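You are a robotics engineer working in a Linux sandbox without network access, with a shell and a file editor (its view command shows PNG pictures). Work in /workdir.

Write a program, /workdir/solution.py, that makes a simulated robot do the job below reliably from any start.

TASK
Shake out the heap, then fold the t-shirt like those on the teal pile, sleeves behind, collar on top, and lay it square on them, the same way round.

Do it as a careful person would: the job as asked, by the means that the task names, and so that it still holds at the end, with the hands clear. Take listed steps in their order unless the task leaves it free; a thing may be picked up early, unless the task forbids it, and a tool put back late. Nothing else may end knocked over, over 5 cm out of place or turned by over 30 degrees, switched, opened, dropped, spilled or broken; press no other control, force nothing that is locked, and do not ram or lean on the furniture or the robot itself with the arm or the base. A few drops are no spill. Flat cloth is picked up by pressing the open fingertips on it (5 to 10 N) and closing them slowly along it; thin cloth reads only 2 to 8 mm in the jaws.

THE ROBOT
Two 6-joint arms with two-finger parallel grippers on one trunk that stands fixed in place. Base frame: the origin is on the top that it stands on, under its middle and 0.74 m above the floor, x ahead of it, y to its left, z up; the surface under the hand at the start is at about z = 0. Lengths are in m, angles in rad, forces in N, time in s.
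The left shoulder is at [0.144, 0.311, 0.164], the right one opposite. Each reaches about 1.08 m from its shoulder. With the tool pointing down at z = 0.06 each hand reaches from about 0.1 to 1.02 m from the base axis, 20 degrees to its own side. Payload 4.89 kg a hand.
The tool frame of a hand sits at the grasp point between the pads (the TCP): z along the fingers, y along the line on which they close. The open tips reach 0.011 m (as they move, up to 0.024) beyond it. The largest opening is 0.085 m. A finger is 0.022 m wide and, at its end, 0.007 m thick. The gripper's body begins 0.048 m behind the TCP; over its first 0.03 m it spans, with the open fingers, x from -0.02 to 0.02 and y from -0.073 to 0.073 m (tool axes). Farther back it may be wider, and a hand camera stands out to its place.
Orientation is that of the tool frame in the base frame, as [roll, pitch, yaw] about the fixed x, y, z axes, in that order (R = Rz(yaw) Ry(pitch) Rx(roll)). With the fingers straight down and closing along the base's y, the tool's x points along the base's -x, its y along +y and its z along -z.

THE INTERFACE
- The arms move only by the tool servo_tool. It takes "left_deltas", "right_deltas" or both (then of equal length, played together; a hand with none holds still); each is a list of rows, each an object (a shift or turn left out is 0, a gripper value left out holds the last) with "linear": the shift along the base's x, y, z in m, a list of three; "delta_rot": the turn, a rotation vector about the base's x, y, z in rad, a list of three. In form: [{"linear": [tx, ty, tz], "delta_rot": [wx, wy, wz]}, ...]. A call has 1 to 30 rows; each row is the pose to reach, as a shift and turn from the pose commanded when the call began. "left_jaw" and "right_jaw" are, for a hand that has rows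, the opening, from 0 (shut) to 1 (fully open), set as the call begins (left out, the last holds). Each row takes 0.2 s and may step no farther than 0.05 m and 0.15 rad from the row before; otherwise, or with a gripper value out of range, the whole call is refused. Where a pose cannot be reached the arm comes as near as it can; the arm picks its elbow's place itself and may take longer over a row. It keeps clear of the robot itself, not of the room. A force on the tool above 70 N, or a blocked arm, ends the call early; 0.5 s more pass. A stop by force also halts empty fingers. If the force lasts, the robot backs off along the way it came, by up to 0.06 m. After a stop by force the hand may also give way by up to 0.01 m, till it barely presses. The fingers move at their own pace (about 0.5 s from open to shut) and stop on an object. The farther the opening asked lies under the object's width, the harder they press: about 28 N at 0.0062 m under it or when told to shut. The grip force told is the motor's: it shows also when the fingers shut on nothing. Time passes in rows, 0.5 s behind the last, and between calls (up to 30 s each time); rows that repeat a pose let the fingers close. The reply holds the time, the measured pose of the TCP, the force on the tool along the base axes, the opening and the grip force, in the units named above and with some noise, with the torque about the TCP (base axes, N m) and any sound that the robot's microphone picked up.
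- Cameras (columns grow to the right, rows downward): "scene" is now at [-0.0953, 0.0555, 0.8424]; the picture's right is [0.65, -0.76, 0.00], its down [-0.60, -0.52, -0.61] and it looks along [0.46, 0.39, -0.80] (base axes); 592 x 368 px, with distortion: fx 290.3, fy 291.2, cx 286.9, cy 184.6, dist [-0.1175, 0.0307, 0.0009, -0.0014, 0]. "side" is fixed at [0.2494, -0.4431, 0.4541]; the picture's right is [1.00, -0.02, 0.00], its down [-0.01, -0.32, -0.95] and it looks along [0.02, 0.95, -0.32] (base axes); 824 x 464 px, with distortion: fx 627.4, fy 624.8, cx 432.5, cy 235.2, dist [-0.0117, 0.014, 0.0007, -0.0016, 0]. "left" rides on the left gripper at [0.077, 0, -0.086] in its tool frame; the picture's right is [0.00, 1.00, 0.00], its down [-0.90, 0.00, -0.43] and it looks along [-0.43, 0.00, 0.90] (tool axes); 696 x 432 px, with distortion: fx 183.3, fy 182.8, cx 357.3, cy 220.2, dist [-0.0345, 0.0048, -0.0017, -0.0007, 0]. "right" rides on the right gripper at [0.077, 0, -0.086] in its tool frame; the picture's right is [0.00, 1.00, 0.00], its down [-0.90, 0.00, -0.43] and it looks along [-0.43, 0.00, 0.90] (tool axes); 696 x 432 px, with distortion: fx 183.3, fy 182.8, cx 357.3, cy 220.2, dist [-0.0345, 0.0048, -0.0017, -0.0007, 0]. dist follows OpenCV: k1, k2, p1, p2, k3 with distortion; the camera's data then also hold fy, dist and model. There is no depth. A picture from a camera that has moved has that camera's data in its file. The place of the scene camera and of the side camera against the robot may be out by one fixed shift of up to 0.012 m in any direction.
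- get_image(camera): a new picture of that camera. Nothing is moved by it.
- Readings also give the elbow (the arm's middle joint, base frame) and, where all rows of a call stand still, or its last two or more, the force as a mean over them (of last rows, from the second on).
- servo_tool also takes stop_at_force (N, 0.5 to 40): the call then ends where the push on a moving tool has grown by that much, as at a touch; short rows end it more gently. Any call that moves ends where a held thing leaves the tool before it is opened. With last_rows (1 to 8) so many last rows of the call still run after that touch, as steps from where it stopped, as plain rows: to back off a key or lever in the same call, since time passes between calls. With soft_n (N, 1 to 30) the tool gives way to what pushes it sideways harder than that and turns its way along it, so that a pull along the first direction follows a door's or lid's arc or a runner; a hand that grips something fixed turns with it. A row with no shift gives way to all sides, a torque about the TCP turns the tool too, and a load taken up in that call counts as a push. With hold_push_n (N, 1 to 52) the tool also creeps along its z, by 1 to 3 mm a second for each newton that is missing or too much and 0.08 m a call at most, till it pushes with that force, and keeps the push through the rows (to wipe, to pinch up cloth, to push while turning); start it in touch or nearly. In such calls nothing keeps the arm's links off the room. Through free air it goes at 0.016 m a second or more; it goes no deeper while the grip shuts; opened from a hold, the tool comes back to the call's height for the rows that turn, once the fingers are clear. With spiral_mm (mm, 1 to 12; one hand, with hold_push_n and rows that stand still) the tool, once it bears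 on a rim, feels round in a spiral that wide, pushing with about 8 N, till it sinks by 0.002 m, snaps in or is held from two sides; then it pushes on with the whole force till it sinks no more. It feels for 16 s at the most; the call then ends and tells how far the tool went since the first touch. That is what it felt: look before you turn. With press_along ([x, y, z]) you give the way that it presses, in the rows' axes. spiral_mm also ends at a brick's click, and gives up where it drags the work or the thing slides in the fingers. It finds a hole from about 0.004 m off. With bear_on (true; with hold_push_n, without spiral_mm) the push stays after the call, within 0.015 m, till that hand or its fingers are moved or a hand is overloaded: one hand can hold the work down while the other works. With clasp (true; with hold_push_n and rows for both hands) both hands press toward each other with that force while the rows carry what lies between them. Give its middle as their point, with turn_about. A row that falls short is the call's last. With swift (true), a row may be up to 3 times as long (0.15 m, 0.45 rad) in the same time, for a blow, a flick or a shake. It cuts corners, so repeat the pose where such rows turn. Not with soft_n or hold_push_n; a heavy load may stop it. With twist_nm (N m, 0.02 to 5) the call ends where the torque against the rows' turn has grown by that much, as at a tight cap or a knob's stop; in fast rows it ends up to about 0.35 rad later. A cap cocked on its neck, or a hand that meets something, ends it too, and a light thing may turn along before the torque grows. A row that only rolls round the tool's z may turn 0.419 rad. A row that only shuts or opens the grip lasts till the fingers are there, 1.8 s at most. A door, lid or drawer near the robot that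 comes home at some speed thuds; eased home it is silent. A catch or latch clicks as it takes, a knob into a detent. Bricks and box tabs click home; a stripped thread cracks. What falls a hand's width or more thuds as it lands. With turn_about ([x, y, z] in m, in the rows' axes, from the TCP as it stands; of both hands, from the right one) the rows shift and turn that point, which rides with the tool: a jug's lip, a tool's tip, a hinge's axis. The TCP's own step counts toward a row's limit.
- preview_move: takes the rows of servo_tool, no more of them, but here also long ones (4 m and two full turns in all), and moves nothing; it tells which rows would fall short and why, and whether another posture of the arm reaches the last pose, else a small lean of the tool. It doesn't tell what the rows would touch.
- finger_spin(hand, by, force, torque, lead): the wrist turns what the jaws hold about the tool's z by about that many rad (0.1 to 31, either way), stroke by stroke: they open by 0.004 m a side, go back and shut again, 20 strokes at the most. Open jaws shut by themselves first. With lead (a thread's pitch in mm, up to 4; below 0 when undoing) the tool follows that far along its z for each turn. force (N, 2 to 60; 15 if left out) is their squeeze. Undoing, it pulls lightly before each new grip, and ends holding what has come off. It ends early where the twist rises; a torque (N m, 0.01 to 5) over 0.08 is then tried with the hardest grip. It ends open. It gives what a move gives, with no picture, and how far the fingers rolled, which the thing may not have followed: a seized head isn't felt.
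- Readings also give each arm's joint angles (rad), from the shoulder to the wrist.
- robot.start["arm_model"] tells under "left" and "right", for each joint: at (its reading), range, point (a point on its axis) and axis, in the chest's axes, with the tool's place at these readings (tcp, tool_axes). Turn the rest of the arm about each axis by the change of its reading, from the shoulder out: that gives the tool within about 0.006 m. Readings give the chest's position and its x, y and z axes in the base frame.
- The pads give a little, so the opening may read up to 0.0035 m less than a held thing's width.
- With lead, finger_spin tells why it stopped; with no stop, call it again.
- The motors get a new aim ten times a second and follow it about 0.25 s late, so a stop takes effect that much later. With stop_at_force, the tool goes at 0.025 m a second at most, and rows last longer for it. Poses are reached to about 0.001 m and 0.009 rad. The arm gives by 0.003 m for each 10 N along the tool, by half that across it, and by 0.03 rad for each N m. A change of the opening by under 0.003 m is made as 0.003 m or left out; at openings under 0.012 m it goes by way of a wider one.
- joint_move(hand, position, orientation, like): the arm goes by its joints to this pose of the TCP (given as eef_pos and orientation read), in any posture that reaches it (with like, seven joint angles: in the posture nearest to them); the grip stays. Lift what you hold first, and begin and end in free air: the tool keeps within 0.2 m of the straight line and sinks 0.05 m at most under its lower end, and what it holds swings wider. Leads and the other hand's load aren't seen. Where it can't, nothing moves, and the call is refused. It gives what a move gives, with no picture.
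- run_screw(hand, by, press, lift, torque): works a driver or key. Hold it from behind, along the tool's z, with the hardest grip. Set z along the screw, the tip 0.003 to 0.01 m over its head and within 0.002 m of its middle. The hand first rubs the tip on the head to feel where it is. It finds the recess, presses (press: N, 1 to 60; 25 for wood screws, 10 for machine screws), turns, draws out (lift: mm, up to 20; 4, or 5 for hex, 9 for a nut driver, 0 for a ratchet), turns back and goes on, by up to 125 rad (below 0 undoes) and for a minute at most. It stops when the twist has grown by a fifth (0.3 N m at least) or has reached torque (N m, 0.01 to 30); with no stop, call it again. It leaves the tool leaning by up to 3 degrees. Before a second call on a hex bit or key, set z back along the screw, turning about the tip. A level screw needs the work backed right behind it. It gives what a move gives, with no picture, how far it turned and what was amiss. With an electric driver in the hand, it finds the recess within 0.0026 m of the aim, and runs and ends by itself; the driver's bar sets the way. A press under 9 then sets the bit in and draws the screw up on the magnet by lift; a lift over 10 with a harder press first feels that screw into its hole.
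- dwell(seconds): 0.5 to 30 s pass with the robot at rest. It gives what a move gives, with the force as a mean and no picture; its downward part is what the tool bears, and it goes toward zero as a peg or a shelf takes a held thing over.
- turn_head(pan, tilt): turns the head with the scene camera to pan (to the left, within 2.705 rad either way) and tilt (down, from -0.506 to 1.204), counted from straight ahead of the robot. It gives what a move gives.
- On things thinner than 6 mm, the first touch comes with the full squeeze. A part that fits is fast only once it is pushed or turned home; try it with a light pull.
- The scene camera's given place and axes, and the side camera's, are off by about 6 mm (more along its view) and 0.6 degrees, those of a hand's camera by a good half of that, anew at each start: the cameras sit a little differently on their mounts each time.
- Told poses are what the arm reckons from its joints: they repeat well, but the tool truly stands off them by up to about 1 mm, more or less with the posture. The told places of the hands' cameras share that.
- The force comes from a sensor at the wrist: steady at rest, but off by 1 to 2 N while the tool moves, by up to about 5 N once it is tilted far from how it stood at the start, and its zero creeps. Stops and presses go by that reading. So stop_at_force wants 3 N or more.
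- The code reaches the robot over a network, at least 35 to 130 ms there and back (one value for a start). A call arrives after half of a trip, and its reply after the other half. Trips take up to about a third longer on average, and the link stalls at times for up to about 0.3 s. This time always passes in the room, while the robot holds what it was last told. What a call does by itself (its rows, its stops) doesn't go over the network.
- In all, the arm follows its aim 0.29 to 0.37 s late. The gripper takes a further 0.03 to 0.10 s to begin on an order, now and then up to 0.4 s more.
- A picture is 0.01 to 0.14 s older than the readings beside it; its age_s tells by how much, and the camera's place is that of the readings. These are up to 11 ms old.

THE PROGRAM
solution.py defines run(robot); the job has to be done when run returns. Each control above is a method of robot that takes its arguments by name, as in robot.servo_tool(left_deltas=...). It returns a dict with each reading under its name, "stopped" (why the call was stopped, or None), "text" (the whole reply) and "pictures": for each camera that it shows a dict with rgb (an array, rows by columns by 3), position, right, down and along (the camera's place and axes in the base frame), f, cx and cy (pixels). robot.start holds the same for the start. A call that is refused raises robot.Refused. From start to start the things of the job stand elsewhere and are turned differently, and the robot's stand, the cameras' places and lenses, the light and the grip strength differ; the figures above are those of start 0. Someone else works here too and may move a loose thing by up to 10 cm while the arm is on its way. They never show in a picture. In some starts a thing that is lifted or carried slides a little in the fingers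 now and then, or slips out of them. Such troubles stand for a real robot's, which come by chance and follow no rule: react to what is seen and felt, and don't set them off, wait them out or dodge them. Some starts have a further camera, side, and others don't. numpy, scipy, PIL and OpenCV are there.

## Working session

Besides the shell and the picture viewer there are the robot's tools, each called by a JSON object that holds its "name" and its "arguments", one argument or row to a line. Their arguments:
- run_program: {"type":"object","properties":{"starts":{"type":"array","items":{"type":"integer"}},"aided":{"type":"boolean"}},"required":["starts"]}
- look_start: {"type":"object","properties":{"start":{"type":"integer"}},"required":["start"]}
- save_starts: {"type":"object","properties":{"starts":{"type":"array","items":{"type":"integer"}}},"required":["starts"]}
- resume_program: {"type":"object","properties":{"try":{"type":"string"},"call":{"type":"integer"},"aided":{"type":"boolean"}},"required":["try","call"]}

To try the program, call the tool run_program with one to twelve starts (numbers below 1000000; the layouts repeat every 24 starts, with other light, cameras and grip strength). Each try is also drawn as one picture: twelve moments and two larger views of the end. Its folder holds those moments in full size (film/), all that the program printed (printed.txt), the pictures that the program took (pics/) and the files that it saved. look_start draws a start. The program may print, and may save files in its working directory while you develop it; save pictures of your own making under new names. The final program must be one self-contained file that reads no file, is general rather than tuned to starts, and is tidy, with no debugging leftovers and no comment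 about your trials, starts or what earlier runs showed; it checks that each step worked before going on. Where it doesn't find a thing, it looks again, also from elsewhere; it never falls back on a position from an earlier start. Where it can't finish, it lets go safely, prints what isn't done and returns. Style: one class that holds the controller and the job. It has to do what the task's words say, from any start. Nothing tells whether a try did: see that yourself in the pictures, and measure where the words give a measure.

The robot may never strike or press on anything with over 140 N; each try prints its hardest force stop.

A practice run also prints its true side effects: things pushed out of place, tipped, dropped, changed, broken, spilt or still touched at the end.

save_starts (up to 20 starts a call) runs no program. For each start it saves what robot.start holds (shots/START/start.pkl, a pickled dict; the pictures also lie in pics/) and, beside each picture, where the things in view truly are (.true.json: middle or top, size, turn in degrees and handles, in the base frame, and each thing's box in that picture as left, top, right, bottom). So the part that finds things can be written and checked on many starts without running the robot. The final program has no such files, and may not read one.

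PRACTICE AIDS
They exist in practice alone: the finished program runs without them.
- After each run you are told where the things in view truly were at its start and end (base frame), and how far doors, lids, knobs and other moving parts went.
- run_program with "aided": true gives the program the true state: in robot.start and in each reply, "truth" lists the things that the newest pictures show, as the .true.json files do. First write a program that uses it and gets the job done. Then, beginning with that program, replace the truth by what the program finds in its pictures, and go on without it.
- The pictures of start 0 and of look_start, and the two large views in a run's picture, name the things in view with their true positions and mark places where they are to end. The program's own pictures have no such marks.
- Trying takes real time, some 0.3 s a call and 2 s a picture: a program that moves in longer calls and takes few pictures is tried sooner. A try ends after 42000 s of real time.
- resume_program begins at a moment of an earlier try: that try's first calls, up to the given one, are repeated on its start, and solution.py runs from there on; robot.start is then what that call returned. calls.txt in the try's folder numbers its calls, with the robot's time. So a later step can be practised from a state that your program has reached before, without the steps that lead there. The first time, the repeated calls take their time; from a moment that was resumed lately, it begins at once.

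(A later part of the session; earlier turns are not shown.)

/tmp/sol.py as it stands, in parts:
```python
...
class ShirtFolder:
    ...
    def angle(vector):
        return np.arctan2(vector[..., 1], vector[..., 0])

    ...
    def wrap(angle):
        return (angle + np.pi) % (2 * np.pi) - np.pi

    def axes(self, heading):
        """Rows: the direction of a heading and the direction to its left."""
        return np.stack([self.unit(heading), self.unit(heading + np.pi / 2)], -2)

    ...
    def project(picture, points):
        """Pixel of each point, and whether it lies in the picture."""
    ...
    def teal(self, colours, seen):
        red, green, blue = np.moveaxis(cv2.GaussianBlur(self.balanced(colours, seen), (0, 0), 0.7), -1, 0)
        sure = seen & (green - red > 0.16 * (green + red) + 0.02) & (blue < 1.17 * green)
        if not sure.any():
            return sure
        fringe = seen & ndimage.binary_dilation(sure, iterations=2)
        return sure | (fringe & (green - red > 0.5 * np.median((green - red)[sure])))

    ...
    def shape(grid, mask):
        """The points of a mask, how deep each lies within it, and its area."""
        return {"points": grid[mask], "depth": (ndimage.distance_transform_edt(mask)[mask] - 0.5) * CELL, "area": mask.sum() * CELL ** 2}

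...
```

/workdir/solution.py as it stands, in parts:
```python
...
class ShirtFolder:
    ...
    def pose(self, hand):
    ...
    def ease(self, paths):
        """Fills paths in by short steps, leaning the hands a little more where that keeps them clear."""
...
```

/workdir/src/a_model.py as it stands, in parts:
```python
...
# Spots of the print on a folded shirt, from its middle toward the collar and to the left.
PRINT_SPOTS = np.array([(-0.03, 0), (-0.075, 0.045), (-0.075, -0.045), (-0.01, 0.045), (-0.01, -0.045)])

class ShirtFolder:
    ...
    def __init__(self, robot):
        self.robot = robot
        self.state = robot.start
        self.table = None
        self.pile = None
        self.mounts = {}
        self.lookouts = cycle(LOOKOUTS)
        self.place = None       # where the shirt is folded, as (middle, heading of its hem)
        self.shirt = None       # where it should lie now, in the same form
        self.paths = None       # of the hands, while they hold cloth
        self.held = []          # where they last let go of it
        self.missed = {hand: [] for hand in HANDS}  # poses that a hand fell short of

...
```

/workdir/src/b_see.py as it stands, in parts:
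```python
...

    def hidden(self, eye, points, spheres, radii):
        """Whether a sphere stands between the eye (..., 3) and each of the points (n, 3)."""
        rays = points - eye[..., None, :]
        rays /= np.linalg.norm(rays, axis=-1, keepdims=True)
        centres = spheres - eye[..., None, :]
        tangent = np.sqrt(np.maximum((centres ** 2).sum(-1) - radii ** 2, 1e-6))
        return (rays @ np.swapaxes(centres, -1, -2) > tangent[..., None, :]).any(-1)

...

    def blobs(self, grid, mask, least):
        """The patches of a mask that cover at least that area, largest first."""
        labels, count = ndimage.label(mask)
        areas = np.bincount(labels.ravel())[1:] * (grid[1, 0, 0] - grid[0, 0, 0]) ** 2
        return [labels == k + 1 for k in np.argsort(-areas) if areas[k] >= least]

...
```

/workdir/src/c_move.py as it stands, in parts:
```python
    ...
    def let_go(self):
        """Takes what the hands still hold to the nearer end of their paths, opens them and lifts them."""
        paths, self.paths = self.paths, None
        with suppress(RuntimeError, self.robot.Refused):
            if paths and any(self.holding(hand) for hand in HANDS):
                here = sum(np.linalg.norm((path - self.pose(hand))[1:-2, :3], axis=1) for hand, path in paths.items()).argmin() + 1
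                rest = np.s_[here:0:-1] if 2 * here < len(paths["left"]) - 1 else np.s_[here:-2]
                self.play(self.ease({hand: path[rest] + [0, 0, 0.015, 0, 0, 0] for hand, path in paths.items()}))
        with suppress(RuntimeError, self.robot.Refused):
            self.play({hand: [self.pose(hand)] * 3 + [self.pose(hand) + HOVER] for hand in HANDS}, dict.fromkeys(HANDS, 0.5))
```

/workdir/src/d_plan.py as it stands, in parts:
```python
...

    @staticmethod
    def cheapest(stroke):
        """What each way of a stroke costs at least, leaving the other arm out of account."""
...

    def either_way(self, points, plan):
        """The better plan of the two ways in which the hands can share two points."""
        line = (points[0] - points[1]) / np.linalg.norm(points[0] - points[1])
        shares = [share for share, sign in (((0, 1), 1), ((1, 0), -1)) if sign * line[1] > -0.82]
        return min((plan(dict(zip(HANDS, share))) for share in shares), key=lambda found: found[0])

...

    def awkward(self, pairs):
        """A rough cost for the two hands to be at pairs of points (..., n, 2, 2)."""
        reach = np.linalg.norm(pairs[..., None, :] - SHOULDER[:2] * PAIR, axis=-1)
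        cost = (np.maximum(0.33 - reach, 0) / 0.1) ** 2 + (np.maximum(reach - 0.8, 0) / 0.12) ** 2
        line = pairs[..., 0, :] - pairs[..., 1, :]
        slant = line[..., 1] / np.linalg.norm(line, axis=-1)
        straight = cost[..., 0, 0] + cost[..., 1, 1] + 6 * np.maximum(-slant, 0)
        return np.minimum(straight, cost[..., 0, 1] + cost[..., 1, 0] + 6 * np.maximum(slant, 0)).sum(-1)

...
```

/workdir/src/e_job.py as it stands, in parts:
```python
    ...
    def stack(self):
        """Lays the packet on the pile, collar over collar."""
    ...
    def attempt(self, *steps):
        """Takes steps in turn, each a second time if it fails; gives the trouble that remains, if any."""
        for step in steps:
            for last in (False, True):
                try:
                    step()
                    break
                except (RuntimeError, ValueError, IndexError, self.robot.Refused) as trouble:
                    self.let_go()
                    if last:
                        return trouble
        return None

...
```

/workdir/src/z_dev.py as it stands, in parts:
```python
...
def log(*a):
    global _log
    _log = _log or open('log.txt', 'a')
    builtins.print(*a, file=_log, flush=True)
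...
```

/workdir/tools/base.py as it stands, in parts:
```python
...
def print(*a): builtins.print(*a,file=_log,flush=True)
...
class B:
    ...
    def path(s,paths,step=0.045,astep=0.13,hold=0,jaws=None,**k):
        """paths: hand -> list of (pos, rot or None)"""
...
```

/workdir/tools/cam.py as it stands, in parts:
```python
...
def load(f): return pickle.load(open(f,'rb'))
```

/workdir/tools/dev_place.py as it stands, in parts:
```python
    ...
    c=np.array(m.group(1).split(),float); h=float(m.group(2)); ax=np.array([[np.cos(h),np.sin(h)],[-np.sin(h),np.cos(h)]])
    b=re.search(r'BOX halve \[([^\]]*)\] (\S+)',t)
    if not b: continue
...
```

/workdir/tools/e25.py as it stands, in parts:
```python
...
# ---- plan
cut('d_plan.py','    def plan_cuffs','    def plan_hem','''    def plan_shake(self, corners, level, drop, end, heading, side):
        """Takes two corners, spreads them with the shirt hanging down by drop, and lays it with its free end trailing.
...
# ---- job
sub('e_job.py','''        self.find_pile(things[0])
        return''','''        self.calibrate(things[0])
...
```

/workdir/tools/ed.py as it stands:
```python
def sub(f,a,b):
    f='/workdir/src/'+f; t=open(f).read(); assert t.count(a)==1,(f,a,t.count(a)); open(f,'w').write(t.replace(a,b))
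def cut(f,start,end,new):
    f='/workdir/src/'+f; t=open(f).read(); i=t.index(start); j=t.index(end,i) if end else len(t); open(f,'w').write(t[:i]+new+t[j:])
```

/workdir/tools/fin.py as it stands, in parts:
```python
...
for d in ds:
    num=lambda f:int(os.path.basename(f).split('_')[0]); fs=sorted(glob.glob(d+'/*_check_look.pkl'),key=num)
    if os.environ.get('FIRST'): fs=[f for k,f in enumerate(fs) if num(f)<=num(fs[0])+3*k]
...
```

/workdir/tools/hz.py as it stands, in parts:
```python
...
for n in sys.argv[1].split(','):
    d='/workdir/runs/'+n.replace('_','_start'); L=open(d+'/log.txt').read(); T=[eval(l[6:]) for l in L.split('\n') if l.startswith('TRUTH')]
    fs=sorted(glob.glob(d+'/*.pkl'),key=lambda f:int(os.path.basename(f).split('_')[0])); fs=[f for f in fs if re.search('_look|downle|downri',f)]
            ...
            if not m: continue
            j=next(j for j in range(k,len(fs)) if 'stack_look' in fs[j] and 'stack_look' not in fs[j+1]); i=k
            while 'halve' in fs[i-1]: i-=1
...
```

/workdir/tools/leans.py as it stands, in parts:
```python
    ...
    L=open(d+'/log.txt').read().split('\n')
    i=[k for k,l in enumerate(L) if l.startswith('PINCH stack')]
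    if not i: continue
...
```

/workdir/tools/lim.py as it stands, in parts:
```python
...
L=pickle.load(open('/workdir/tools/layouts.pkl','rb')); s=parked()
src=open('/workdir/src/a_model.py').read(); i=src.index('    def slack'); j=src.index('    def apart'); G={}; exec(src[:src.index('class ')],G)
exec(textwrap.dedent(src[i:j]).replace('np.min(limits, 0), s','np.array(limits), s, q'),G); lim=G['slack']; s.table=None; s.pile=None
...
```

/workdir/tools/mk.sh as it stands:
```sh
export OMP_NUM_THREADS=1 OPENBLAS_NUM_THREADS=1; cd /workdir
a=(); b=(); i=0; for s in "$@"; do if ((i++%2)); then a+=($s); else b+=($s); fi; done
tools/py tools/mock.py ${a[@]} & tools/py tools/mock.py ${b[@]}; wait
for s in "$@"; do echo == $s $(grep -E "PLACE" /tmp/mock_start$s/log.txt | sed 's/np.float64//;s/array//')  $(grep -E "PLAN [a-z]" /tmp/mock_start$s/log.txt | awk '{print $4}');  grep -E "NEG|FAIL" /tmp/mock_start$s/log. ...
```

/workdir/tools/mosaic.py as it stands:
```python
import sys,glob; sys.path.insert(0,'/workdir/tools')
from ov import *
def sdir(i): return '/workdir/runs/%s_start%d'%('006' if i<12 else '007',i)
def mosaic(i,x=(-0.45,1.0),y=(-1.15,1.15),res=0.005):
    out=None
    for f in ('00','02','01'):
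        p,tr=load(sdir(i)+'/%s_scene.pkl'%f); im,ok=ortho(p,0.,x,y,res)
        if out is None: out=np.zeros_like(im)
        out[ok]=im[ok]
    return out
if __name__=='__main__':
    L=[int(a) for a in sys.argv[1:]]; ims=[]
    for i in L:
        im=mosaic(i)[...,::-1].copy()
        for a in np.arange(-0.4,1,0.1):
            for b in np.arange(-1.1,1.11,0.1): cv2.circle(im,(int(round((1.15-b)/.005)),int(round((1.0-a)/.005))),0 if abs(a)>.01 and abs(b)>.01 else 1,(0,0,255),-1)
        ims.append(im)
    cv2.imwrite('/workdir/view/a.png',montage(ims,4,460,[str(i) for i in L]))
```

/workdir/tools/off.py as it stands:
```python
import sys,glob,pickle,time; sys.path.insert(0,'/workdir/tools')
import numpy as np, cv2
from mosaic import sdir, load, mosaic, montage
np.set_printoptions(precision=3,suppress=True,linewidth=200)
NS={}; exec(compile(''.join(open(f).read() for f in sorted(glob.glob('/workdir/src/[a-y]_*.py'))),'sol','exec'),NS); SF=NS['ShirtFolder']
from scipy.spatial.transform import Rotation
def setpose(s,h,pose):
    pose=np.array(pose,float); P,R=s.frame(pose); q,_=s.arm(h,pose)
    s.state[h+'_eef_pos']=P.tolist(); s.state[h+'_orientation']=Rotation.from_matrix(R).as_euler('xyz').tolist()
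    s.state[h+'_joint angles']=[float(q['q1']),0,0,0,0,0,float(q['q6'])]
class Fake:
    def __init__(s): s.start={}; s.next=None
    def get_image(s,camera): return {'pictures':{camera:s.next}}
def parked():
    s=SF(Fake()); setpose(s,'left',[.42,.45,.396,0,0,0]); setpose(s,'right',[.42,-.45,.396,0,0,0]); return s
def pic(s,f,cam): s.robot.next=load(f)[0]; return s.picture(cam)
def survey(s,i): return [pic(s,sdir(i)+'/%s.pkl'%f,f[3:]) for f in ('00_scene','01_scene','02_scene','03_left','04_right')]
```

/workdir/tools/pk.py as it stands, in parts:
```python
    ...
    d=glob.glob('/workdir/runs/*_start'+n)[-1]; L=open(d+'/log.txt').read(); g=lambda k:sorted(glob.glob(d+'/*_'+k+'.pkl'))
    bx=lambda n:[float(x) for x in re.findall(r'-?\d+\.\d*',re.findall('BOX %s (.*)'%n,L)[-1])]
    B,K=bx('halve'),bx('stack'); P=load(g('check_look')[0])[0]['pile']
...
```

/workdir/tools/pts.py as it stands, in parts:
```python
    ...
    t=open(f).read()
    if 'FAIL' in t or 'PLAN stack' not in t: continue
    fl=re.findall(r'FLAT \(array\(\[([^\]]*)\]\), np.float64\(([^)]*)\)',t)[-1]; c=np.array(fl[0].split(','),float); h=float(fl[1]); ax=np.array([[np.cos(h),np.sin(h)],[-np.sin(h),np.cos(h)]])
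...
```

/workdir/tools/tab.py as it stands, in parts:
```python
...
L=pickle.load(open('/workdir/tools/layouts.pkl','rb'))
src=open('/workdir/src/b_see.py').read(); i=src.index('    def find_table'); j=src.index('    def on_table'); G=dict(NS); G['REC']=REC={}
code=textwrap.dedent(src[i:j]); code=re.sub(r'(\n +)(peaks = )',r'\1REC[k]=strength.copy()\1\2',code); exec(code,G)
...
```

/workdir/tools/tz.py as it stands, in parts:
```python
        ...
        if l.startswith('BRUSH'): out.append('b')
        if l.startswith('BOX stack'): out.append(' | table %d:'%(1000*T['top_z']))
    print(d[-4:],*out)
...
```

```bash
cd /workdir && cat > tools/sk.py <<'EOF'
from off import *
import os,re
from scipy import ndimage,stats
s=parked(); out=[]
num=lambda f:int(os.path.basename(f).split('_')[0])
def mask(p,c,h,z,R=0.2,K=0.001):
    t=np.arange(-R,R,K); loc=np.stack(np.meshgrid(t,t,indexing='ij'),-1); pts=np.concatenate([c+loc@s.axes(h),np.full(loc.shape[:2]+(1,),z)],-1)
    u,v,ins=s.project(p,pts); col=cv2.remap(p['rgb'].astype('f4'),u.astype('f4'),v.astype('f4'),cv2.INTER_LINEAR)
    m=s.teal(col,ins); lb,n=ndimage.label(m); k=len(t)//2; cen=lb[k-40:k+40,k-40:k+40]; m=ndimage.binary_fill_holes(lb==np.bincount(cen[cen>0]).argmax()); return loc[m]
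for d in sorted(glob.glob('/workdir/runs/04[1235689]_*')+glob.glob('/workdir/runs/05*')):
    if not os.path.exists(d+'/log.txt'): continue
    L=open(d+'/log.txt').read(); fs=sorted(glob.glob(d+'/*.pkl'),key=num)
    blocks=[b for b in L.split('STEP halve')[1:] if 'PLAN stack' in b]
    looks=[k for k,f in enumerate(fs) if 'stack_look' in f and k+1<len(fs) and 'stack_scene' in fs[k+1]]
    if len(blocks)!=len(looks): print('skip',d,len(blocks),len(looks)); continue
    for n,(b,k) in enumerate(zip(blocks,looks)):
      try:
        fl=lambda l:[float(x) for x in re.findall(r'-?\d+\.\d*',l)]
        bx=fl([l for l in b.split('PLAN stack')[0].split('\n') if l.startswith('BOX stack')][-1]); st=fl([l for l in b.split('\n') if l.startswith('BOX halve')][0])
        p=load(fs[k])[0]; q=mask(p,np.array(bx[:2]),bx[2],0.012)
        ys=np.arange(-0.06,0.061,0.005); xs=[q[abs(q[:,1]-y)<0.002,0].max() for y in ys]; skew=np.polyfit(ys,xs,1)[0]
        c=[f for f in fs[k:] if 'check_look' in f]; p=load(c[0])[0]; P=p['pile']; q=mask(p,P['centre'],P['heading'],P['top']+0.018,0.17)
        ck=[l for l in b.split('\n') if l.startswith('CHECK')][0]; v=fl(ck); al,le=np.array(v[2:7]),np.array(v[7:12])
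        sp=NS['PRINT_SPOTS']@[1,1j]; fit=np.linalg.lstsq(np.vander(sp,2),sp+al+1j*le,rcond=None)[0]; col=np.polyval(fit,0.05).imag
        ac=q[abs(q[:,0]-0.04)<0.045,1]
        out.append((os.path.basename(d).replace('start','')+'_%d'%n,skew,s.wrap(bx[2]-st[2]),bx[3],st[3],np.angle(fit[0]),col,ac.max()-col,-ac.min()+col,np.ptp(ac),np.ptp(q[:,0]),st[4]))
      except Exception as e: print(d,e)
pickle.dump(out,open('/tmp/sk.pkl','wb'))
A=np.array([o[1:] for o in out]); print('skew dturn len striplen printturn collar Lside Rside width finlen stripw')
for o in sorted(out,key=lambda o:o[1]): print(o[0],np.round(1000*np.array(o[1:])).astype(int))
print(np.corrcoef(A.T)); print(A.mean(0),A.std(0))
EOF
timeout 550 tools/py tools/sk.py
```

```text
Traceback (most recent call last):
  File "/workdir/tools/sk.py", line 1, in <module>
    from off import *
  File "/workdir/tools/off.py", line 3, in <module>
    from mosaic import sdir, load, mosaic, montage
  File "/workdir/tools/mosaic.py", line 2, in <module>
    from ov import *
  File "/workdir/tools/ov.py", line 2, in <module>
    from cam import *; from mont import montage
                       ^^^^^^^^^^^^^^^^^^^^^^^^
  File "/workdir/tools/mont.py", line 2, in <module>
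    d='/workdir/runs/'+sys.argv[1]; rows=[]
                       ~~~~~~~~^^^
IndexError: list index out of range
```

```bash
cd /workdir && mv tools/mont.py tools/rel.py; grep -ho "montage([^;]*" tools/*.py | sort | uniq | cut -c1-100 | head -12; cat > tools/mont.py <<'EOF'
import cv2,numpy as np
def montage(ims,cols,W=400,labels=None):
    out=[]
    for k,im in enumerate(ims):
        if isinstance(im,str): im=cv2.imread(im)
        im=cv2.resize(np.ascontiguousarray(im),(W,int(round(W*im.shape[0]/im.shape[1]))),interpolation=cv2.INTER_AREA if im.shape[1]>W else cv2.INTER_CUBIC)
        if labels: cv2.putText(im,str(labels[k]),(3,14),0,0.5,(0,0,255))
        out.append(im)
    H=max(i.shape[0] for i in out); out=[np.pad(i,((0,H-i.shape[0]),(0,0),(0,0))) for i in out]; out+=[0*out[0]]*(-len(out)%cols)
    return np.vstack([np.hstack(out[i:i+cols]) for i in range(0,len(out),cols)])
EOF
timeout 550 tools/py tools/sk.py
```

```text
montage([np.clip(o[2][...,::-1]*150./np.median(o[2][100:200,20:100,1]),0,255).astype('u1') for o in 
montage(ims,2,700,lab))
montage(ims,3,592,['']*len(ims)))
montage(ims,4 if len(ims)>9 else 3,480,lab))
montage(ims,4,440,lab))
montage(ims,4,460,[str(i) for i in L]))
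montage(ims,4,480,lab))
montage(ims,4,W,lab))
montage(ims,6,300,lab))
montage(ims,6,320,lab))
montage(ims,6,W,lab))
montage(ims,7,260,lab))
skew dturn len striplen printturn collar Lside Rside width finlen stripw
046_1242_1 [-139  -30  221  434  -23    0   85  109  194  224  168]
041_1161_0 [-106  -85  223  439  -49   -1   98   95  193  230  172]
041_1156_0 [-98 -82 222 441  42   8  94  91 185 232 169]
043_1191_0 [-91 -50 222 439  70  18  82 102 184 235 167]
048_1293_1 [-89 -45 237 446  56  -6 117  78 195 223 169]
048_1293_0 [-83 -15 232 450  65   0 119  87 206 227 167]
041_1171_0 [-79 -38 218 440  -9   5  84 118 202 220 169]
043_1185_0 [-64  73 214 437  84  24  83 125 208 228 168]
048_1295_0 [-62   1 222 447 133  22  84 123 207 219 172]
046_1229_1 [-60 -64 215 439  82  19  77 105 182 231 172]
045_1211_0 [-60 -14 216 439  -7   3  86 103 189 232 169]
046_1237_1 [-60 -26 222 457  87   7  91 102 193 239 160]
045_1208_0 [-53 -62 218 442 194  39  63 134 197 225 169]
045_1217_0 [-50 -49 216 442  23   9  84 111 195 230 168]
046_1239_0 [-49 -71 213 442  20   5  89  93 182 226 170]
046_1229_0 [-48 -52 218 440  98  28  73 111 184 232 170]
046_1246_1 [-45 -16 216 439  86   6  86  90 176 234 164]
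041_1158_0 [-41 -19 220 444 -32 -10  93 105 198 238 165]
041_1172_0 [-41  -9 214 436 -40  -5  90  98 188 229 170]
048_1287_0 [-36 -88 217 441 -17  -3  91  88 179 226 170]
045_1202_0 [-35 -40 216 445  69  23  73 120 193 225 175]
046_1237_0 [-34  -9 220 446 155  20  72 103 175 234 161]
048_1283_1 [-34 -19 218 439 -61 -12  96  94 190 228 168]
048_1274_1 [-31  -1 217 440 -69 -16 107  81 188 228 167]
041_1160_0 [-31 -17 220 439 -54  -7  99  97 196 223 169]
042_1175_0 [-30  -5 219 439 -20  -3  98  83 181 233 158]
046_1231_0 [-29   7 216 432  40   4  90  99 189 222 158]
046_1224_1 [-28   4 222 434  15   3  89 113 202 234 170]
043_1197_0 [-26 -18 215 449  47   7  84  99 183 226 164]
045_1223_0 [-26  68 217 439  60  25  86 116 202 226 174]
045_1205_0 [-26 -38 227 442 118  22  76 108 184 226 173]
043_1189_0 [-26 -22 219 444  47   2  93 101 194 231 163]
042_1159_0 [-26  -5 220 437 -34   4  88 108 196 230 170]
048_1280_1 [-26 -40 217 443 -19  -3  88 100 188 230 168]
048_1288_1 [-24 -38 221 446  43   4  82 100 182 234 160]
042_1170_0 [-23 -10 222 440  74  11  83 107 190 232 165]
048_1288_0 [-23   0 221 444 131  19  86 111 197 235 164]
046_1225_0 [-22   8 217 434 -23  -7  95  91 186 232 164]
041_1155_0 [-22  15 216 441 -25  -8  95 103 198 235 166]
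048_1283_0 [-22  -1 217 441  67   8  93  98 191 234 167]
048_1286_1 [-22 -10 217 445  23   7  80 103 183 228 162]
041_1169_0 [-21  -8 217 437 -31  -6  94  97 191 234 169]
046_1233_0 [-20  96 211 438  67   7  93 105 198 219 170]
042_1174_0 [-19 -12 214 445  77  12  79  96 175 228 168]
045_1210_0 [-18 -13 219 449  62  25  67 130 197 230 176]
046_1244_0 [-18 -16 220 437   0  -5  95 101 196 224 172]
041_1166_0 [-16   1 219 444   7  -2  97  97 194 226 175]
043_1192_0 [-15   3 218 447 115  20  76 120 196 230 166]
046_1227_0 [-14   5 219 443  55   8  86 106 192 234 170]
048_1287_1 [-14 -56 212 443 -29  -6  92  89 181 235 173]
042_1165_0 [-14 -17 217 442  67  13  82 113 195 232 168]
048_1278_0 [-12   9 209 434  13   1  86 100 186 223 165]
042_1164_0 [-12  16 213 436   9   1  92  95 187 234 170]
043_1199_0 [-11 -20 214 435  -4   3  89 103 192 232 153]
048_1280_0 [-10 -10 216 438 -51  -5  91  95 186 228 169]
048_1295_1 [-10  42 212 444  23   0  98  92 190 229 156]
048_1289_0 [ -9  -7 214 442 -12 -12  98  86 184 225 168]
046_1227_1 [ -9 -12 220 440  45  -3 100  88 188 230 168]
046_1246_0 [ -8   9 216 448  68  17  73 102 175 234 162]
048_1274_0 [ -8  18 216 440  44   4  79  97 176 230 161]
042_1173_0 [ -6  -8 215 439 100  16  79 103 182 225 160]
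046_1228_1 [ -5  -1 217 438  53   8 106  92 198 231 166]
042_1163_0 [ -3   6 217 439  96  13  90 108 198 244 168]
046_1231_1 [ -2 -12 212 435  28  11  90 100 190 214 168]
048_1278_1 [ -2  -6 209 436  89  10  79  97 176 229 165]
046_1242_0 [ -1  20 217 435  28   6  82 103 185 235 171]
045_1201_0 [  0  -5 219 441   7   8  86 106 192 233 170]
041_1152_0 [  1  -6 217 437 -32   1  88 102 190 231 169]
046_1228_0 [  2 -15 216 441 110  22  90 105 195 233 168]
043_1190_0 [  2 -24 222 437  11   8  88 106 194 239 169]
043_1179_0 [  5   6 218 442  37   1  87 102 189 239 169]
043_1195_0 [  5  -2 214 443  67  14  81  99 180 232 167]
042_1154_0 [  6  11 220 438  -5  -1  87 103 190 226 162]
048_1294_1 [  8  15 218 451 116  11  81  96 177 234 164]
043_1182_0 [  9 -12 215 444  21   4  80 103 183 231 166]
045_1204_0 [ 11  -8 222 438  89  18  86 106 192 231 169]
043_1183_0 [ 12  19 212 431  50  12  85  99 184 226 160]
042_1168_0 [ 13  -8 219 441  75  11  86  97 183 237 164]
046_1225_1 [  16   24  214  434 -191  -27  125   64  189  227  164]
048_1289_1 [ 17   4 215 442  50  -4  87  95 182 234 166]
042_1157_0 [ 20  15 216 439  57  10  94  96 190 233 172]
041_1162_0 [ 21  -2 215 446  90  16  78 113 191 225 171]
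045_1200_0 [ 22   3 219 441  63  22  67 120 187 218 169]
046_1244_1 [ 23  -2 219 442  71   1  87 102 189 232 167]
048_1286_0 [ 30  14 216 440   1  11  83 109 192 227 170]
045_1209_0 [ 32 107 212 442  -2   4  86 111 197 225 169]
048_1294_0 [ 34  -2 221 442  52   8  80  97 177 230 163]
041_1153_0 [ 48   1 219 430 -36  -5  92  83 175 234 168]
046_1224_0 [ 50  23 215 437  20  -1  88 103 191 230 163]
045_1212_0 [ 57  26 215 443 218  22  83 106 189 250 169]
[[ 1.     0.508 -0.403 -0.122  0.05  -0.014 -0.125 -0.066 -0.261  0.203 -0.127]
 [ 0.508  1.    -0.347 -0.157  0.025 -0.009  0.055  0.099  0.216 -0.033 -0.145]
 [-0.403 -0.347  1.     0.296  0.115  0.013  0.233 -0.027  0.268  0.062  0.126]
 [-0.122 -0.157  0.296  1.     0.415  0.258 -0.176  0.174  0.018  0.135  0.008]
 [ 0.05   0.025  0.115  0.415  1.     0.839 -0.564  0.506 -0.014  0.181 -0.014]
 [-0.014 -0.009  0.013  0.258  0.839  1.    -0.746  0.743  0.088  0.016  0.163]
 [-0.125  0.055  0.233 -0.176 -0.564 -0.746  1.    -0.741  0.251 -0.025 -0.067]
 [-0.066  0.099 -0.027  0.174  0.506  0.743 -0.741  1.     0.464 -0.092  0.278]
 [-0.261  0.216  0.268  0.018 -0.014  0.088  0.251  0.464  1.    -0.166  0.313]
 [ 0.203 -0.033  0.062  0.135  0.181  0.016 -0.025 -0.092 -0.166  1.    -0.127]
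 [-0.127 -0.145  0.126  0.008 -0.014  0.163 -0.067  0.278  0.313 -0.127  1.   ]]
[-0.02  -0.008  0.218  0.441  0.037  0.006  0.088  0.102  0.189  0.23   0.167] [0.034 0.032 0.004 0.005 0.061 0.011 0.01  0.011 0.008 0.005 0.004]
```

```bash
cd /workdir && cat > tools/sk2.py <<'EOF'
from off import *
import os,re
s=parked(); out=pickle.load(open('/tmp/sk.pkl','rb')); R=[]
fl=lambda l:[float(x) for x in re.findall(r'-?\d+\.\d*',l)]
for o in out:
    r,st,n=o[0].split('_'); L=open('/workdir/runs/%s_start%s/log.txt'%(r,st)).read()
    b=[b for b in L.split('STEP halve')[1:] if 'PLAN stack' in b][int(n)].split('\n')
    P=[np.array(fl(l)[1:13]) for l in b if l.startswith('PLAN  ')][:2]; w=fl([l for l in b if l.startswith('PINCH halve')][0]); h=fl([l for l in b if l.startswith('BOX halve')][0])[2]
    ax=s.axes(h); k=0 if (P[0][:2]-P[1][:2])@ax[1]>0 else 1  # index of the hand on the left of the heading
    pit=[p[4:6]@ax[1] for p in P]; rol=[p[4:6]@ax[0] for p in P]; el=[p[10:12]@ax[0] for p in P]; yw=[s.wrap(2*(p[3]-h-np.pi/2))/2 for p in P]
    R.append([o[1],o[2],o[1]+o[2],w[k]-w[1-k],abs(pit[k])-abs(pit[1-k]),pit[k]+pit[1-k],rol[k]-rol[1-k],el[k]-el[1-k],yw[k]+yw[1-k],o[8]-o[7],o[5]])
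R=np.array(R); print('skew dturn sum dw dabspitch sumpitch droll dendlean yaw R-L turn'); print(np.corrcoef(R.T)); print(R.mean(0),R.std(0))
for r in ('041','042','043','045','046','048'):
    A=np.array([o[1:] for o in out if o[0].startswith(r)]); print(r,len(A),np.round(1000*np.median(A,0)),np.round(1000*A.std(0)))
for o,r in sorted(zip(out,R.tolist()),key=lambda x:x[1][0])[:14]: print(o[0],np.round(np.array(r)*[1,1,1,1000,1,1,1,1,1,1,1],2))
EOF
tools/py tools/sk2.py
```

```text
skew dturn sum dw dabspitch sumpitch droll dendlean yaw R-L turn
[[ 1.     0.508  0.876 -0.195  0.105  0.174  0.103 -0.138  0.125  0.027  0.05 ]
 [ 0.508  1.     0.861 -0.327  0.412  0.418 -0.391  0.045  0.657  0.027  0.025]
 [ 0.876  0.861  1.    -0.298  0.293  0.337 -0.158 -0.056  0.442  0.031  0.044]
 [-0.195 -0.327 -0.298  1.    -0.42  -0.369  0.349 -0.06  -0.394 -0.022  0.099]
 [ 0.105  0.412  0.293 -0.42   1.     0.96  -0.365  0.032  0.46   0.115 -0.186]
 [ 0.174  0.418  0.337 -0.369  0.96   1.    -0.224  0.026  0.413  0.167 -0.172]
 [ 0.103 -0.391 -0.158  0.349 -0.365 -0.224  1.    -0.041 -0.788  0.081  0.074]
 [-0.138  0.045 -0.056 -0.06   0.032  0.026 -0.041  1.     0.034 -0.147  0.003]
 [ 0.125  0.657  0.442 -0.394  0.46   0.413 -0.788  0.034  1.     0.102  0.001]
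 [ 0.027  0.027  0.031 -0.022  0.115  0.167  0.081 -0.147  0.102  1.     0.572]
 [ 0.05   0.025  0.044  0.099 -0.186 -0.172  0.074  0.003  0.001  0.572  1.   ]]
[-0.02  -0.008 -0.027  0.    -0.084 -0.115 -0.005 -0.089 -0.017  0.014  0.037] [0.034 0.032 0.058 0.002 0.242 0.305 0.13  0.183 0.217 0.02  0.061]
041 12 [-27.  -8. 218. 440. -31.  -3.  93.  98. 192. 231. 169.] [44. 31.  3.  4. 40.  7.  6.  9.  7.  5.  2.]
042 11 [-12.  -5. 217. 439.  67.  11.  87. 103. 190. 232. 168.] [15. 11.  3.  2. 46.  6.  6.  8.  7.  5.  4.]
043 11 [-11. -12. 215. 442.  47.   8.  84. 102. 189. 231. 166.] [31. 30.  3.  5. 32.  8.  5.  8.  8.  4.  5.]
045 12 [-22. -10. 218. 442.  62.  22.  84. 111. 193. 228. 169.] [35. 47.  4.  3. 69. 10.  9.  9.  5.  7.  3.]
046 22 [-19.  -5. 217. 438.  49.   6.  89. 102. 189. 232. 168.] [37. 34.  3.  6. 66. 11. 11. 10.  7.  6.  4.]
048 22 [-18.  -4. 217. 442.  33.   1.  88.  97. 186. 229. 167.] [30. 28.  6.  4. 57. 10. 11. 10.  9.  4.  4.]
046_1242_1 [-0.14 -0.03 -0.17  1.3  -0.   -0.    0.   -0.02  0.    0.02 -0.02]
041_1161_0 [-0.11 -0.08 -0.19  1.1  -0.26 -0.68 -0.58 -0.05  0.   -0.   -0.05]
041_1156_0 [-0.1  -0.08 -0.18  2.8  -0.25 -0.25  0.   -0.16 -0.   -0.    0.04]
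043_1191_0 [-0.09 -0.05 -0.14  2.5  -0.11 -0.11  0.19 -0.04 -0.5   0.02  0.07]
048_1293_1 [-0.09 -0.04 -0.13  1.   -0.29 -0.71 -0.2  -0.13 -0.5  -0.04  0.06]
048_1293_0 [-0.08 -0.02 -0.1   1.6  -0.37 -0.63 -0.   -0.13  0.   -0.03  0.06]
041_1171_0 [-0.08 -0.04 -0.12  2.3  -0.   -0.   -0.   -0.48  0.    0.03 -0.01]
043_1185_0 [-0.06  0.07  0.01 -2.8   0.47  0.47 -0.25 -0.03  0.5   0.04  0.08]
048_1295_0 [-0.06  0.   -0.06 -0.3   0.43  0.43 -0.32  0.14  0.5   0.04  0.13]
046_1229_1 [-0.06 -0.06 -0.12  2.5  -0.22 -0.22  0.25 -0.12 -0.5   0.03  0.08]
045_1211_0 [-0.06 -0.01 -0.07  1.2   0.    0.   -0.    0.11  0.    0.02 -0.01]
046_1237_1 [-0.06 -0.03 -0.09  2.1  -0.5  -0.75 -0.   -0.22  0.    0.01  0.09]
045_1208_0 [-0.05 -0.06 -0.11  0.   -0.   -0.    0.   -0.46 -0.    0.07  0.19]
045_1217_0 [-0.05 -0.05 -0.1   1.8   0.    0.    0.    0.06  0.    0.03  0.02]
```

```bash
cd /workdir && cat > tools/v1.py <<'EOF'
from off import *
ims=[];lab=[]
for d,fs in (('048_start1293',('32_stack_hangsi','33_stack_hangsc','35_stack_downsc','38_check_look','47_check_look')),('048_start1293',('86_stack_hangsi','87_stack_hangsc','89_stack_downsc','92_check_look','107_check_look'))):
    s=parked()
    for f in fs:
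        p=load('/workdir/runs/%s/%s.pkl'%(d,f))[0]; P=p['pile']; c=np.r_[P['centre'],0.15 if 'hang' in f else 0.06]; u,v,_=s.project(p,c); r=int(0.22*p['f']/((c-p['position'])@p['along']))
        im=cv2.getRectSubPix(p['rgb'][...,::-1].copy(),(2*r,2*r),(float(u),float(v))); ims.append(np.clip(im*1.4,0,255).astype('u1')); lab.append(f)
cv2.imwrite('/workdir/view/a.png',montage(ims,5,380,lab))
EOF
tools/py tools/v1.py
```

```text
(no output)
```

View /workdir/view/a.png

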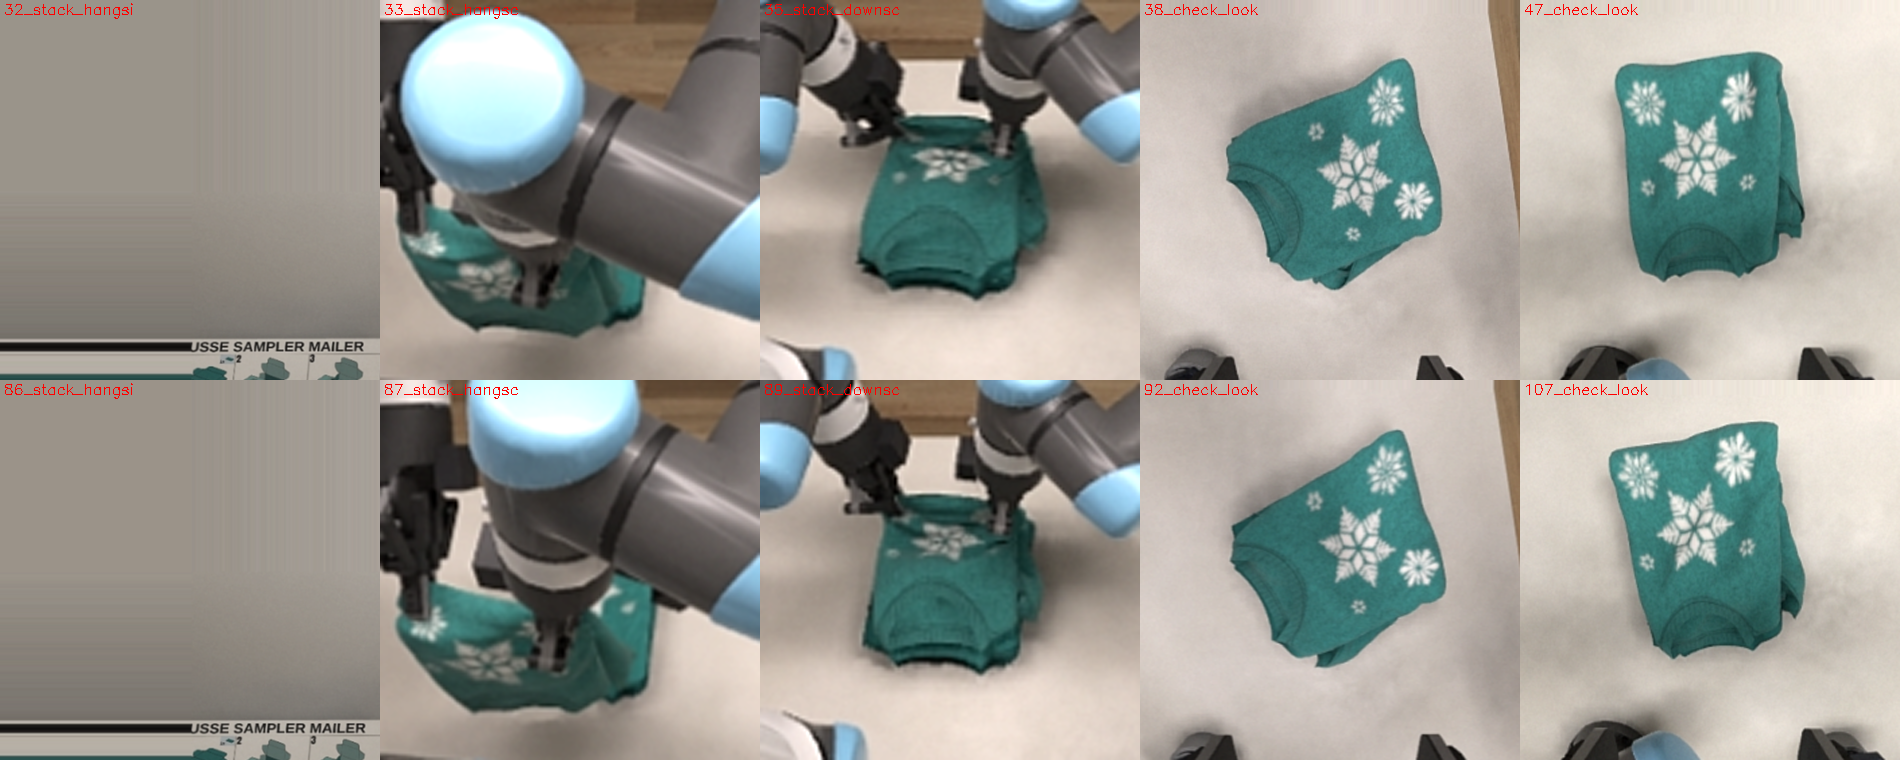

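```bash
cd /workdir && cat > tools/sk3.py <<'EOF'
from off import *
import os,re,itertools
s=parked(); out=pickle.load(open('/tmp/sk.pkl','rb')); R=[]
fl=lambda l:[float(x) for x in re.findall(r'-?\d+\.\d*',l)]
for o in out:
    r,st,n=o[0].split('_'); L=open('/workdir/runs/%s_start%s/log.txt'%(r,st)).read()
    B=[b for b in L.split('STEP halve')[1:] if 'PLAN stack' in b][int(n)]; b=B.split('PLAN stack')[1].split('\n'); a=B.split('PLAN stack')[0].split('\n')
    P=[np.array(fl(l)[1:13]) for l in b if l.startswith('PLAN  ')][:2]; w=fl([l for l in b if l.startswith('PINCH stack')][0]); h=fl([l for l in a if l.startswith('BOX stack')][-1])[2]
    PH=[np.array(fl(l)[1:13]) for l in a if l.startswith('PLAN  ')][:2]; wh=fl([l for l in a if l.startswith('PINCH halve')][0])
    ax=s.axes(h); k=0 if (P[0][:2]-P[1][:2])@ax[1]>0 else 1; kh=0 if (PH[0][:2]-PH[1][:2])@ax[1]>0 else 1
    ax2=s.axes(h+P[0][9]-P[0][3])
    pit=[p[4:6]@ax[1] for p in P]; rol=[p[4:6]@ax[0] for p in P]; ep=[p[10:12]@ax2[1] for p in P]; el=[p[10:12]@ax2[0] for p in P]
    hp=[p[4:6]@ax[1] for p in PH]; he=[p[10:12]@ax[1] for p in PH]; yw=[s.wrap(2*(p[3]-h-np.pi/2))/2 for p in PH]
    R.append(dict(RL=o[8]-o[7],turn=o[5],mid=o[6]+(o[7]-o[8])/2,width=o[9],skew=o[1],dturn=o[2],len=o[3],slen=o[4],sw=o[11],dw=w[k]-w[1-k],pit=pit[0]+pit[1],dpit=pit[k]-pit[1-k],ep=ep[0]+ep[1],dep=ep[k]-ep[1-k],chg=sum(ep)-sum(pit),drol=rol[k]-rol[1-k],dl=el[k]-el[1-k],sl=sum(el),spin=P[0][9]-P[0][3],dwh=wh[kh]-wh[1-kh],hp=sum(hp),he=sum(he),hchg=sum(he)-sum(hp),yw=sum(yw),late=float(r>='046'),r41=float(r=='041'),r45=float(r=='045')))
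K=list(R[0]); A=np.array([[r[k] for k in K] for r in R])
for y,ban in (('RL',('mid','width')),('RL',('mid','width','turn')),('turn',('RL','mid','width')),('mid',('RL','turn','width')),('width',('RL','turn','mid'))):
    Y=A[:,K.index(y)]; use=[]; print(y,'sd %.4f'%Y.std())
    for _ in range(5):
        def loo(c):
            X=np.c_[np.ones(len(A)),A[:,[K.index(k) for k in c]]]; H=X@np.linalg.pinv(X); return np.sqrt(np.mean(((Y-H@Y)/(1-np.diag(H)))**2)),np.linalg.pinv(X)@Y
        k=min((k for k in K if k!=y and k not in use and k not in ban),key=lambda k:loo(use+[k])[0]); use.append(k); e,c=loo(use); print('   ',use,'%.4f'%e,c)
for o,r in zip(out,R):
    if int(o[0][4:8])%24==21 or abs(r['RL'])>0.038: print(o[0],{k:round(float(v),3) for k,v in r.items() if k in('RL','turn','skew','dw','pit','ep','dl','hchg','yw')})
EOF
tools/py tools/sk3.py
```

```text
RL sd 0.0195
    ['turn'] 0.0165 [0.007 0.184]
    ['turn', 'late'] 0.0157 [ 0.013  0.181 -0.011]
    ['turn', 'late', 'sl'] 0.0147 [ 0.02   0.188 -0.013 -0.03 ]
    ['turn', 'late', 'sl', 'hp'] 0.0142 [ 0.02   0.2   -0.012 -0.027  0.014]
    ['turn', 'late', 'sl', 'hp', 'spin'] 0.0140 [ 0.019  0.212 -0.012 -0.027  0.016  0.003]
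RL sd 0.0195
    ['r45'] 0.0180 [0.011 0.025]
    ['r45', 'sl'] 0.0177 [ 0.015  0.025 -0.022]
    ['r45', 'sl', 'late'] 0.0175 [ 0.02   0.021 -0.025 -0.008]
    ['r45', 'sl', 'late', 'r41'] 0.0174 [ 0.024  0.017 -0.026 -0.011 -0.01 ]
    ['r45', 'sl', 'late', 'r41', 'slen'] 0.0173 [-0.28   0.016 -0.026 -0.012 -0.01   0.69 ]
turn sd 0.0606
    ['slen'] 0.0563 [-2.406  5.544]
    ['slen', 'r41'] 0.0538 [-2.229  5.156 -0.052]
    ['slen', 'r41', 'ep'] 0.0526 [-2.045  4.757 -0.05  -0.033]
    ['slen', 'r41', 'ep', 'late'] 0.0522 [-2.048  4.792 -0.062 -0.032 -0.022]
    ['slen', 'r41', 'ep', 'late', 'dpit'] 0.0524 [-1.869  4.453 -0.066 -0.033 -0.022 -0.063]
mid sd 0.0067
    ['dl'] 0.0058 [ 0.001 -0.006]
    ['dl', 'ep'] 0.0057 [ 0.002 -0.004 -0.005]
    ['dl', 'ep', 'r41'] 0.0055 [ 0.002 -0.004 -0.005 -0.004]
    ['dl', 'ep', 'r41', 'sl'] 0.0054 [ 0.    -0.002 -0.007 -0.005  0.01 ]
    ['dl', 'ep', 'r41', 'sl', 'hchg'] 0.0054 [-0.    -0.002 -0.006 -0.005  0.009  0.003]
width sd 0.0076
    ['sw'] 0.0074 [0.096 0.561]
    ['sw', 'drol'] 0.0070 [0.076 0.675 0.064]
    ['sw', 'drol', 'dpit'] 0.0068 [ 0.085  0.679  0.095 -0.022]
    ['sw', 'drol', 'dpit', 'dturn'] 0.0067 [ 0.08   0.705  0.084 -0.021  0.039]
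    ['sw', 'drol', 'dpit', 'dturn', 'skew'] 0.0063 [ 0.09   0.63   0.053 -0.017  0.095 -0.087]
042_1173_0 {'RL': 0.023, 'turn': 0.1, 'skew': -0.006, 'dw': 0.0, 'pit': -0.749, 'ep': -0.001, 'dl': -0.034, 'hchg': 0.536, 'yw': 0.015}
043_1185_0 {'RL': 0.042, 'turn': 0.084, 'skew': -0.064, 'dw': 0.001, 'pit': 0.625, 'ep': 0.165, 'dl': -0.41, 'hchg': -0.38, 'yw': 0.354}
043_1192_0 {'RL': 0.044, 'turn': 0.115, 'skew': -0.015, 'dw': 0.002, 'pit': -0.625, 'ep': 0.001, 'dl': 0.198, 'hchg': 0.379, 'yw': -0.007}
043_1197_0 {'RL': 0.014, 'turn': 0.047, 'skew': -0.026, 'dw': 0.002, 'pit': -0.625, 'ep': 0.044, 'dl': 0.104, 'hchg': 0.296, 'yw': 0.035}
045_1200_0 {'RL': 0.053, 'turn': 0.063, 'skew': 0.022, 'dw': 0.001, 'pit': 0.0, 'ep': -0.058, 'dl': 0.873, 'hchg': -0.289, 'yw': -0.006}
045_1202_0 {'RL': 0.046, 'turn': 0.069, 'skew': -0.035, 'dw': -0.001, 'pit': -0.125, 'ep': 0.734, 'dl': 0.798, 'hchg': 0.054, 'yw': 0.079}
045_1208_0 {'RL': 0.07, 'turn': 0.194, 'skew': -0.053, 'dw': 0.001, 'pit': -0.125, 'ep': 0.59, 'dl': 0.591, 'hchg': -0.166, 'yw': 0.123}
045_1210_0 {'RL': 0.062, 'turn': 0.062, 'skew': -0.018, 'dw': 0.002, 'pit': -0.124, 'ep': 0.586, 'dl': 0.586, 'hchg': 0.112, 'yw': 0.025}
046_1225_1 {'RL': -0.062, 'turn': -0.191, 'skew': 0.016, 'dw': 0.0, 'pit': -0.0, 'ep': 0.766, 'dl': 0.787, 'hchg': -0.003, 'yw': -0.049}
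046_1229_0 {'RL': 0.039, 'turn': 0.098, 'skew': -0.048, 'dw': -0.001, 'pit': 0.125, 'ep': 0.217, 'dl': -0.108, 'hchg': 0.568, 'yw': -0.396}
048_1293_0 {'RL': -0.032, 'turn': 0.065, 'skew': -0.083, 'dw': 0.0, 'pit': -0.625, 'ep': -0.001, 'dl': -0.045, 'hchg': 0.609, 'yw': 0.03}
048_1293_1 {'RL': -0.039, 'turn': 0.056, 'skew': -0.089, 'dw': 0.002, 'pit': -0.375, 'ep': 0.048, 'dl': 0.117, 'hchg': 0.644, 'yw': -0.411}
048_1295_0 {'RL': 0.039, 'turn': 0.133, 'skew': -0.062, 'dw': 0.0, 'pit': 0.375, 'ep': 0.189, 'dl': -0.314, 'hchg': -0.4, 'yw': 0.498}
```

```bash
cd /workdir && cat > tools/e1.py <<'EOF'
from ed import *
sub('a_model.py', """        self.state = robot.start
""", """        self.state = robot.start
        self.troubles = (RuntimeError, ValueError, IndexError, robot.Refused)
""")
t=open('/workdir/src/c_move.py').read(); assert t.count("suppress(RuntimeError, self.robot.Refused)")==2
open('/workdir/src/c_move.py','w').write(t.replace("suppress(RuntimeError, self.robot.Refused)","suppress(*self.troubles)"))
sub('e_job.py', "except (RuntimeError, ValueError, IndexError, self.robot.Refused) as trouble:", "except self.troubles as trouble:")
EOF
tools/py tools/e1.py; sed -i 's/^class Fake:$/class Fake:\n    Refused=KeyError/' tools/off.py; grep -n Refused tools/mock.py | head -3; timeout 560 bash tools/mk.sh 9 0
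```

```text
7:    class Refused(Exception): pass
0 t 164.7 cpu 92 released 6 {('brush', 'work'): -0.021}
9 t 161.9 cpu 176 released 6 {('brush', 'work'): -0.02}
== 9 PLACE [ 0.33 -0.22] -1.27 cpu 150 2.8 2.7 0.5 2.8 5.8 6.9
NEG right [ 0.069  0.065  0.06   0.04   0.02   0.    -0.02 ] [ 0.442  0.131  0.03   0.    -0.     0.   ]
NEG right [-0.01 -0.01 -0.01] [ 0.442  0.131  0.032  0.    -0.     0.   ]
== 0 PLACE [0.34 0.06] -1.44 cpu 74 2.2 1.0 0.2 0.1 2.4 5.1
NEG right [ 0.027  0.026  0.024  0.023  0.019 -0.001 -0.021] [-0.031 -0.199  0.03  -0.051 -0.3    0.015]
NEG right [-0.011 -0.011 -0.011] [-0.031 -0.199  0.032 -0.051 -0.3    0.015]
```

```bash
cd /workdir && cat > tools/t1.py <<'EOF'
from off import *
import ast,re,collections
s=parked()
print(s.ease({h:[s.pose(h)+[0,0,0.01,0,0,0]] for h in ('left','right')}))
print(s.ease({h:[s.pose(h)+[0,0,0.06,0,0,0]] for h in ('left','right')}))
t=open('/workdir/solution.py').read(); T=ast.parse(t); words=collections.Counter(re.findall(r'\w+',t))
names=[n.name for n in ast.walk(T) if isinstance(n,ast.FunctionDef)]+[n.id for n in ast.walk(T) if isinstance(n,ast.Name) and isinstance(n.ctx,ast.Store)]+[a.name for n in ast.walk(T) if isinstance(n,ast.ImportFrom) for a in n.names]
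print('once',[n for n in set(names) if words[n]<2])
for f in ast.walk(T):
    if isinstance(f,ast.FunctionDef):
        st={n.id for n in ast.walk(f) if isinstance(n,ast.Name) and isinstance(n.ctx,ast.Store)}|{a.arg for a in f.args.args}; ld={n.id for n in ast.walk(f) if isinstance(n,ast.Name) and isinstance(n.ctx,ast.Load)}
        if st-ld-{'_'}: print(f.name,st-ld)
print(len(t.split('\n')),max(map(len,t.split('\n'))),[l for l in t.split('\n') if re.search(r'\b(open\(|pickle|print\()',l)])
EOF
cat src/[a-y]_*.py > solution.py; mkdir -p old/src050; cp src/*.py old/src050/; tools/py tools/t1.py
```

```text
{'left': array([[ 0.42 ,  0.45 ,  0.406,  0.   , -0.   , -0.   ]]), 'right': array([[ 0.42 , -0.45 ,  0.406,  0.   , -0.   , -0.   ]])}
{'left': array([[ 0.42 ,  0.45 ,  0.426,  0.   , -0.   , -0.   ],
       [ 0.42 ,  0.45 ,  0.456,  0.   , -0.   , -0.   ]]), 'right': array([[ 0.42 , -0.45 ,  0.426,  0.   , -0.   , -0.   ],
       [ 0.42 , -0.45 ,  0.456,  0.   , -0.   , -0.   ]])}
once ['__init__']
hidden {'self'}
blobs {'count', 'self'}
either_way {'self'}
awkward {'self'}
1368 143 ['            print("The shirt is not neatly folded on the pile:", trouble)']
```

```bash
cd /workdir && cat > tools/e1.py <<'EOF'
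from ed import *
sub('b_see.py', "    def hidden(self, eye,", "    @staticmethod\n    def hidden(eye,")
sub('b_see.py', "    def blobs(self, grid,", "    @staticmethod\n    def blobs(grid,")
sub('b_see.py', "labels, count = ndimage.label(mask)", "labels = ndimage.label(mask)[0]")
sub('d_plan.py', "    def either_way(self, points,", "    @staticmethod\n    def either_way(points,")
sub('d_plan.py', "    def awkward(self, pairs)", "    @staticmethod\n    def awkward(pairs)")
EOF
tools/py tools/e1.py; timeout 500 bash tools/mk.sh 21 1; cat src/[a-y]_*.py > solution.py; cp src/*.py old/src050/; tools/py tools/t1.py | tail -2
```

```text
1 t 161.3 cpu 94 released 6 {('brush', 'work'): -0.019}
21 t 155.1 cpu 165 released 6 {('brush', 'work'): -0.021}
== 21 PLACE [ 0.33 -0.17] 2.75 cpu 149 1.8 2.0 1.9 0.3 4.4 3.7
NEG right [ 0.069  0.065  0.059  0.039  0.019 -0.001 -0.021] [ 0.411  0.165  0.03  -0.097  0.     0.   ]
NEG right [-0.011 -0.011 -0.011] [ 0.411  0.165  0.032 -0.097  0.     0.   ]
== 1 PLACE [0.36 0.02] -1.31 cpu 73 2.7 0.7 0.1 0.7 1.6 4.0
NEG right [ 0.027  0.026  0.024  0.023  0.021  0.001 -0.019] [ 0.016 -0.185  0.03   3.293  0.445  0.068]
NEG right [-0.009 -0.009 -0.009] [ 0.016 -0.185  0.032  3.293  0.445  0.068]
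once ['__init__']
1372 143 ['            print("The shirt is not neatly folded on the pile:", trouble)']
```

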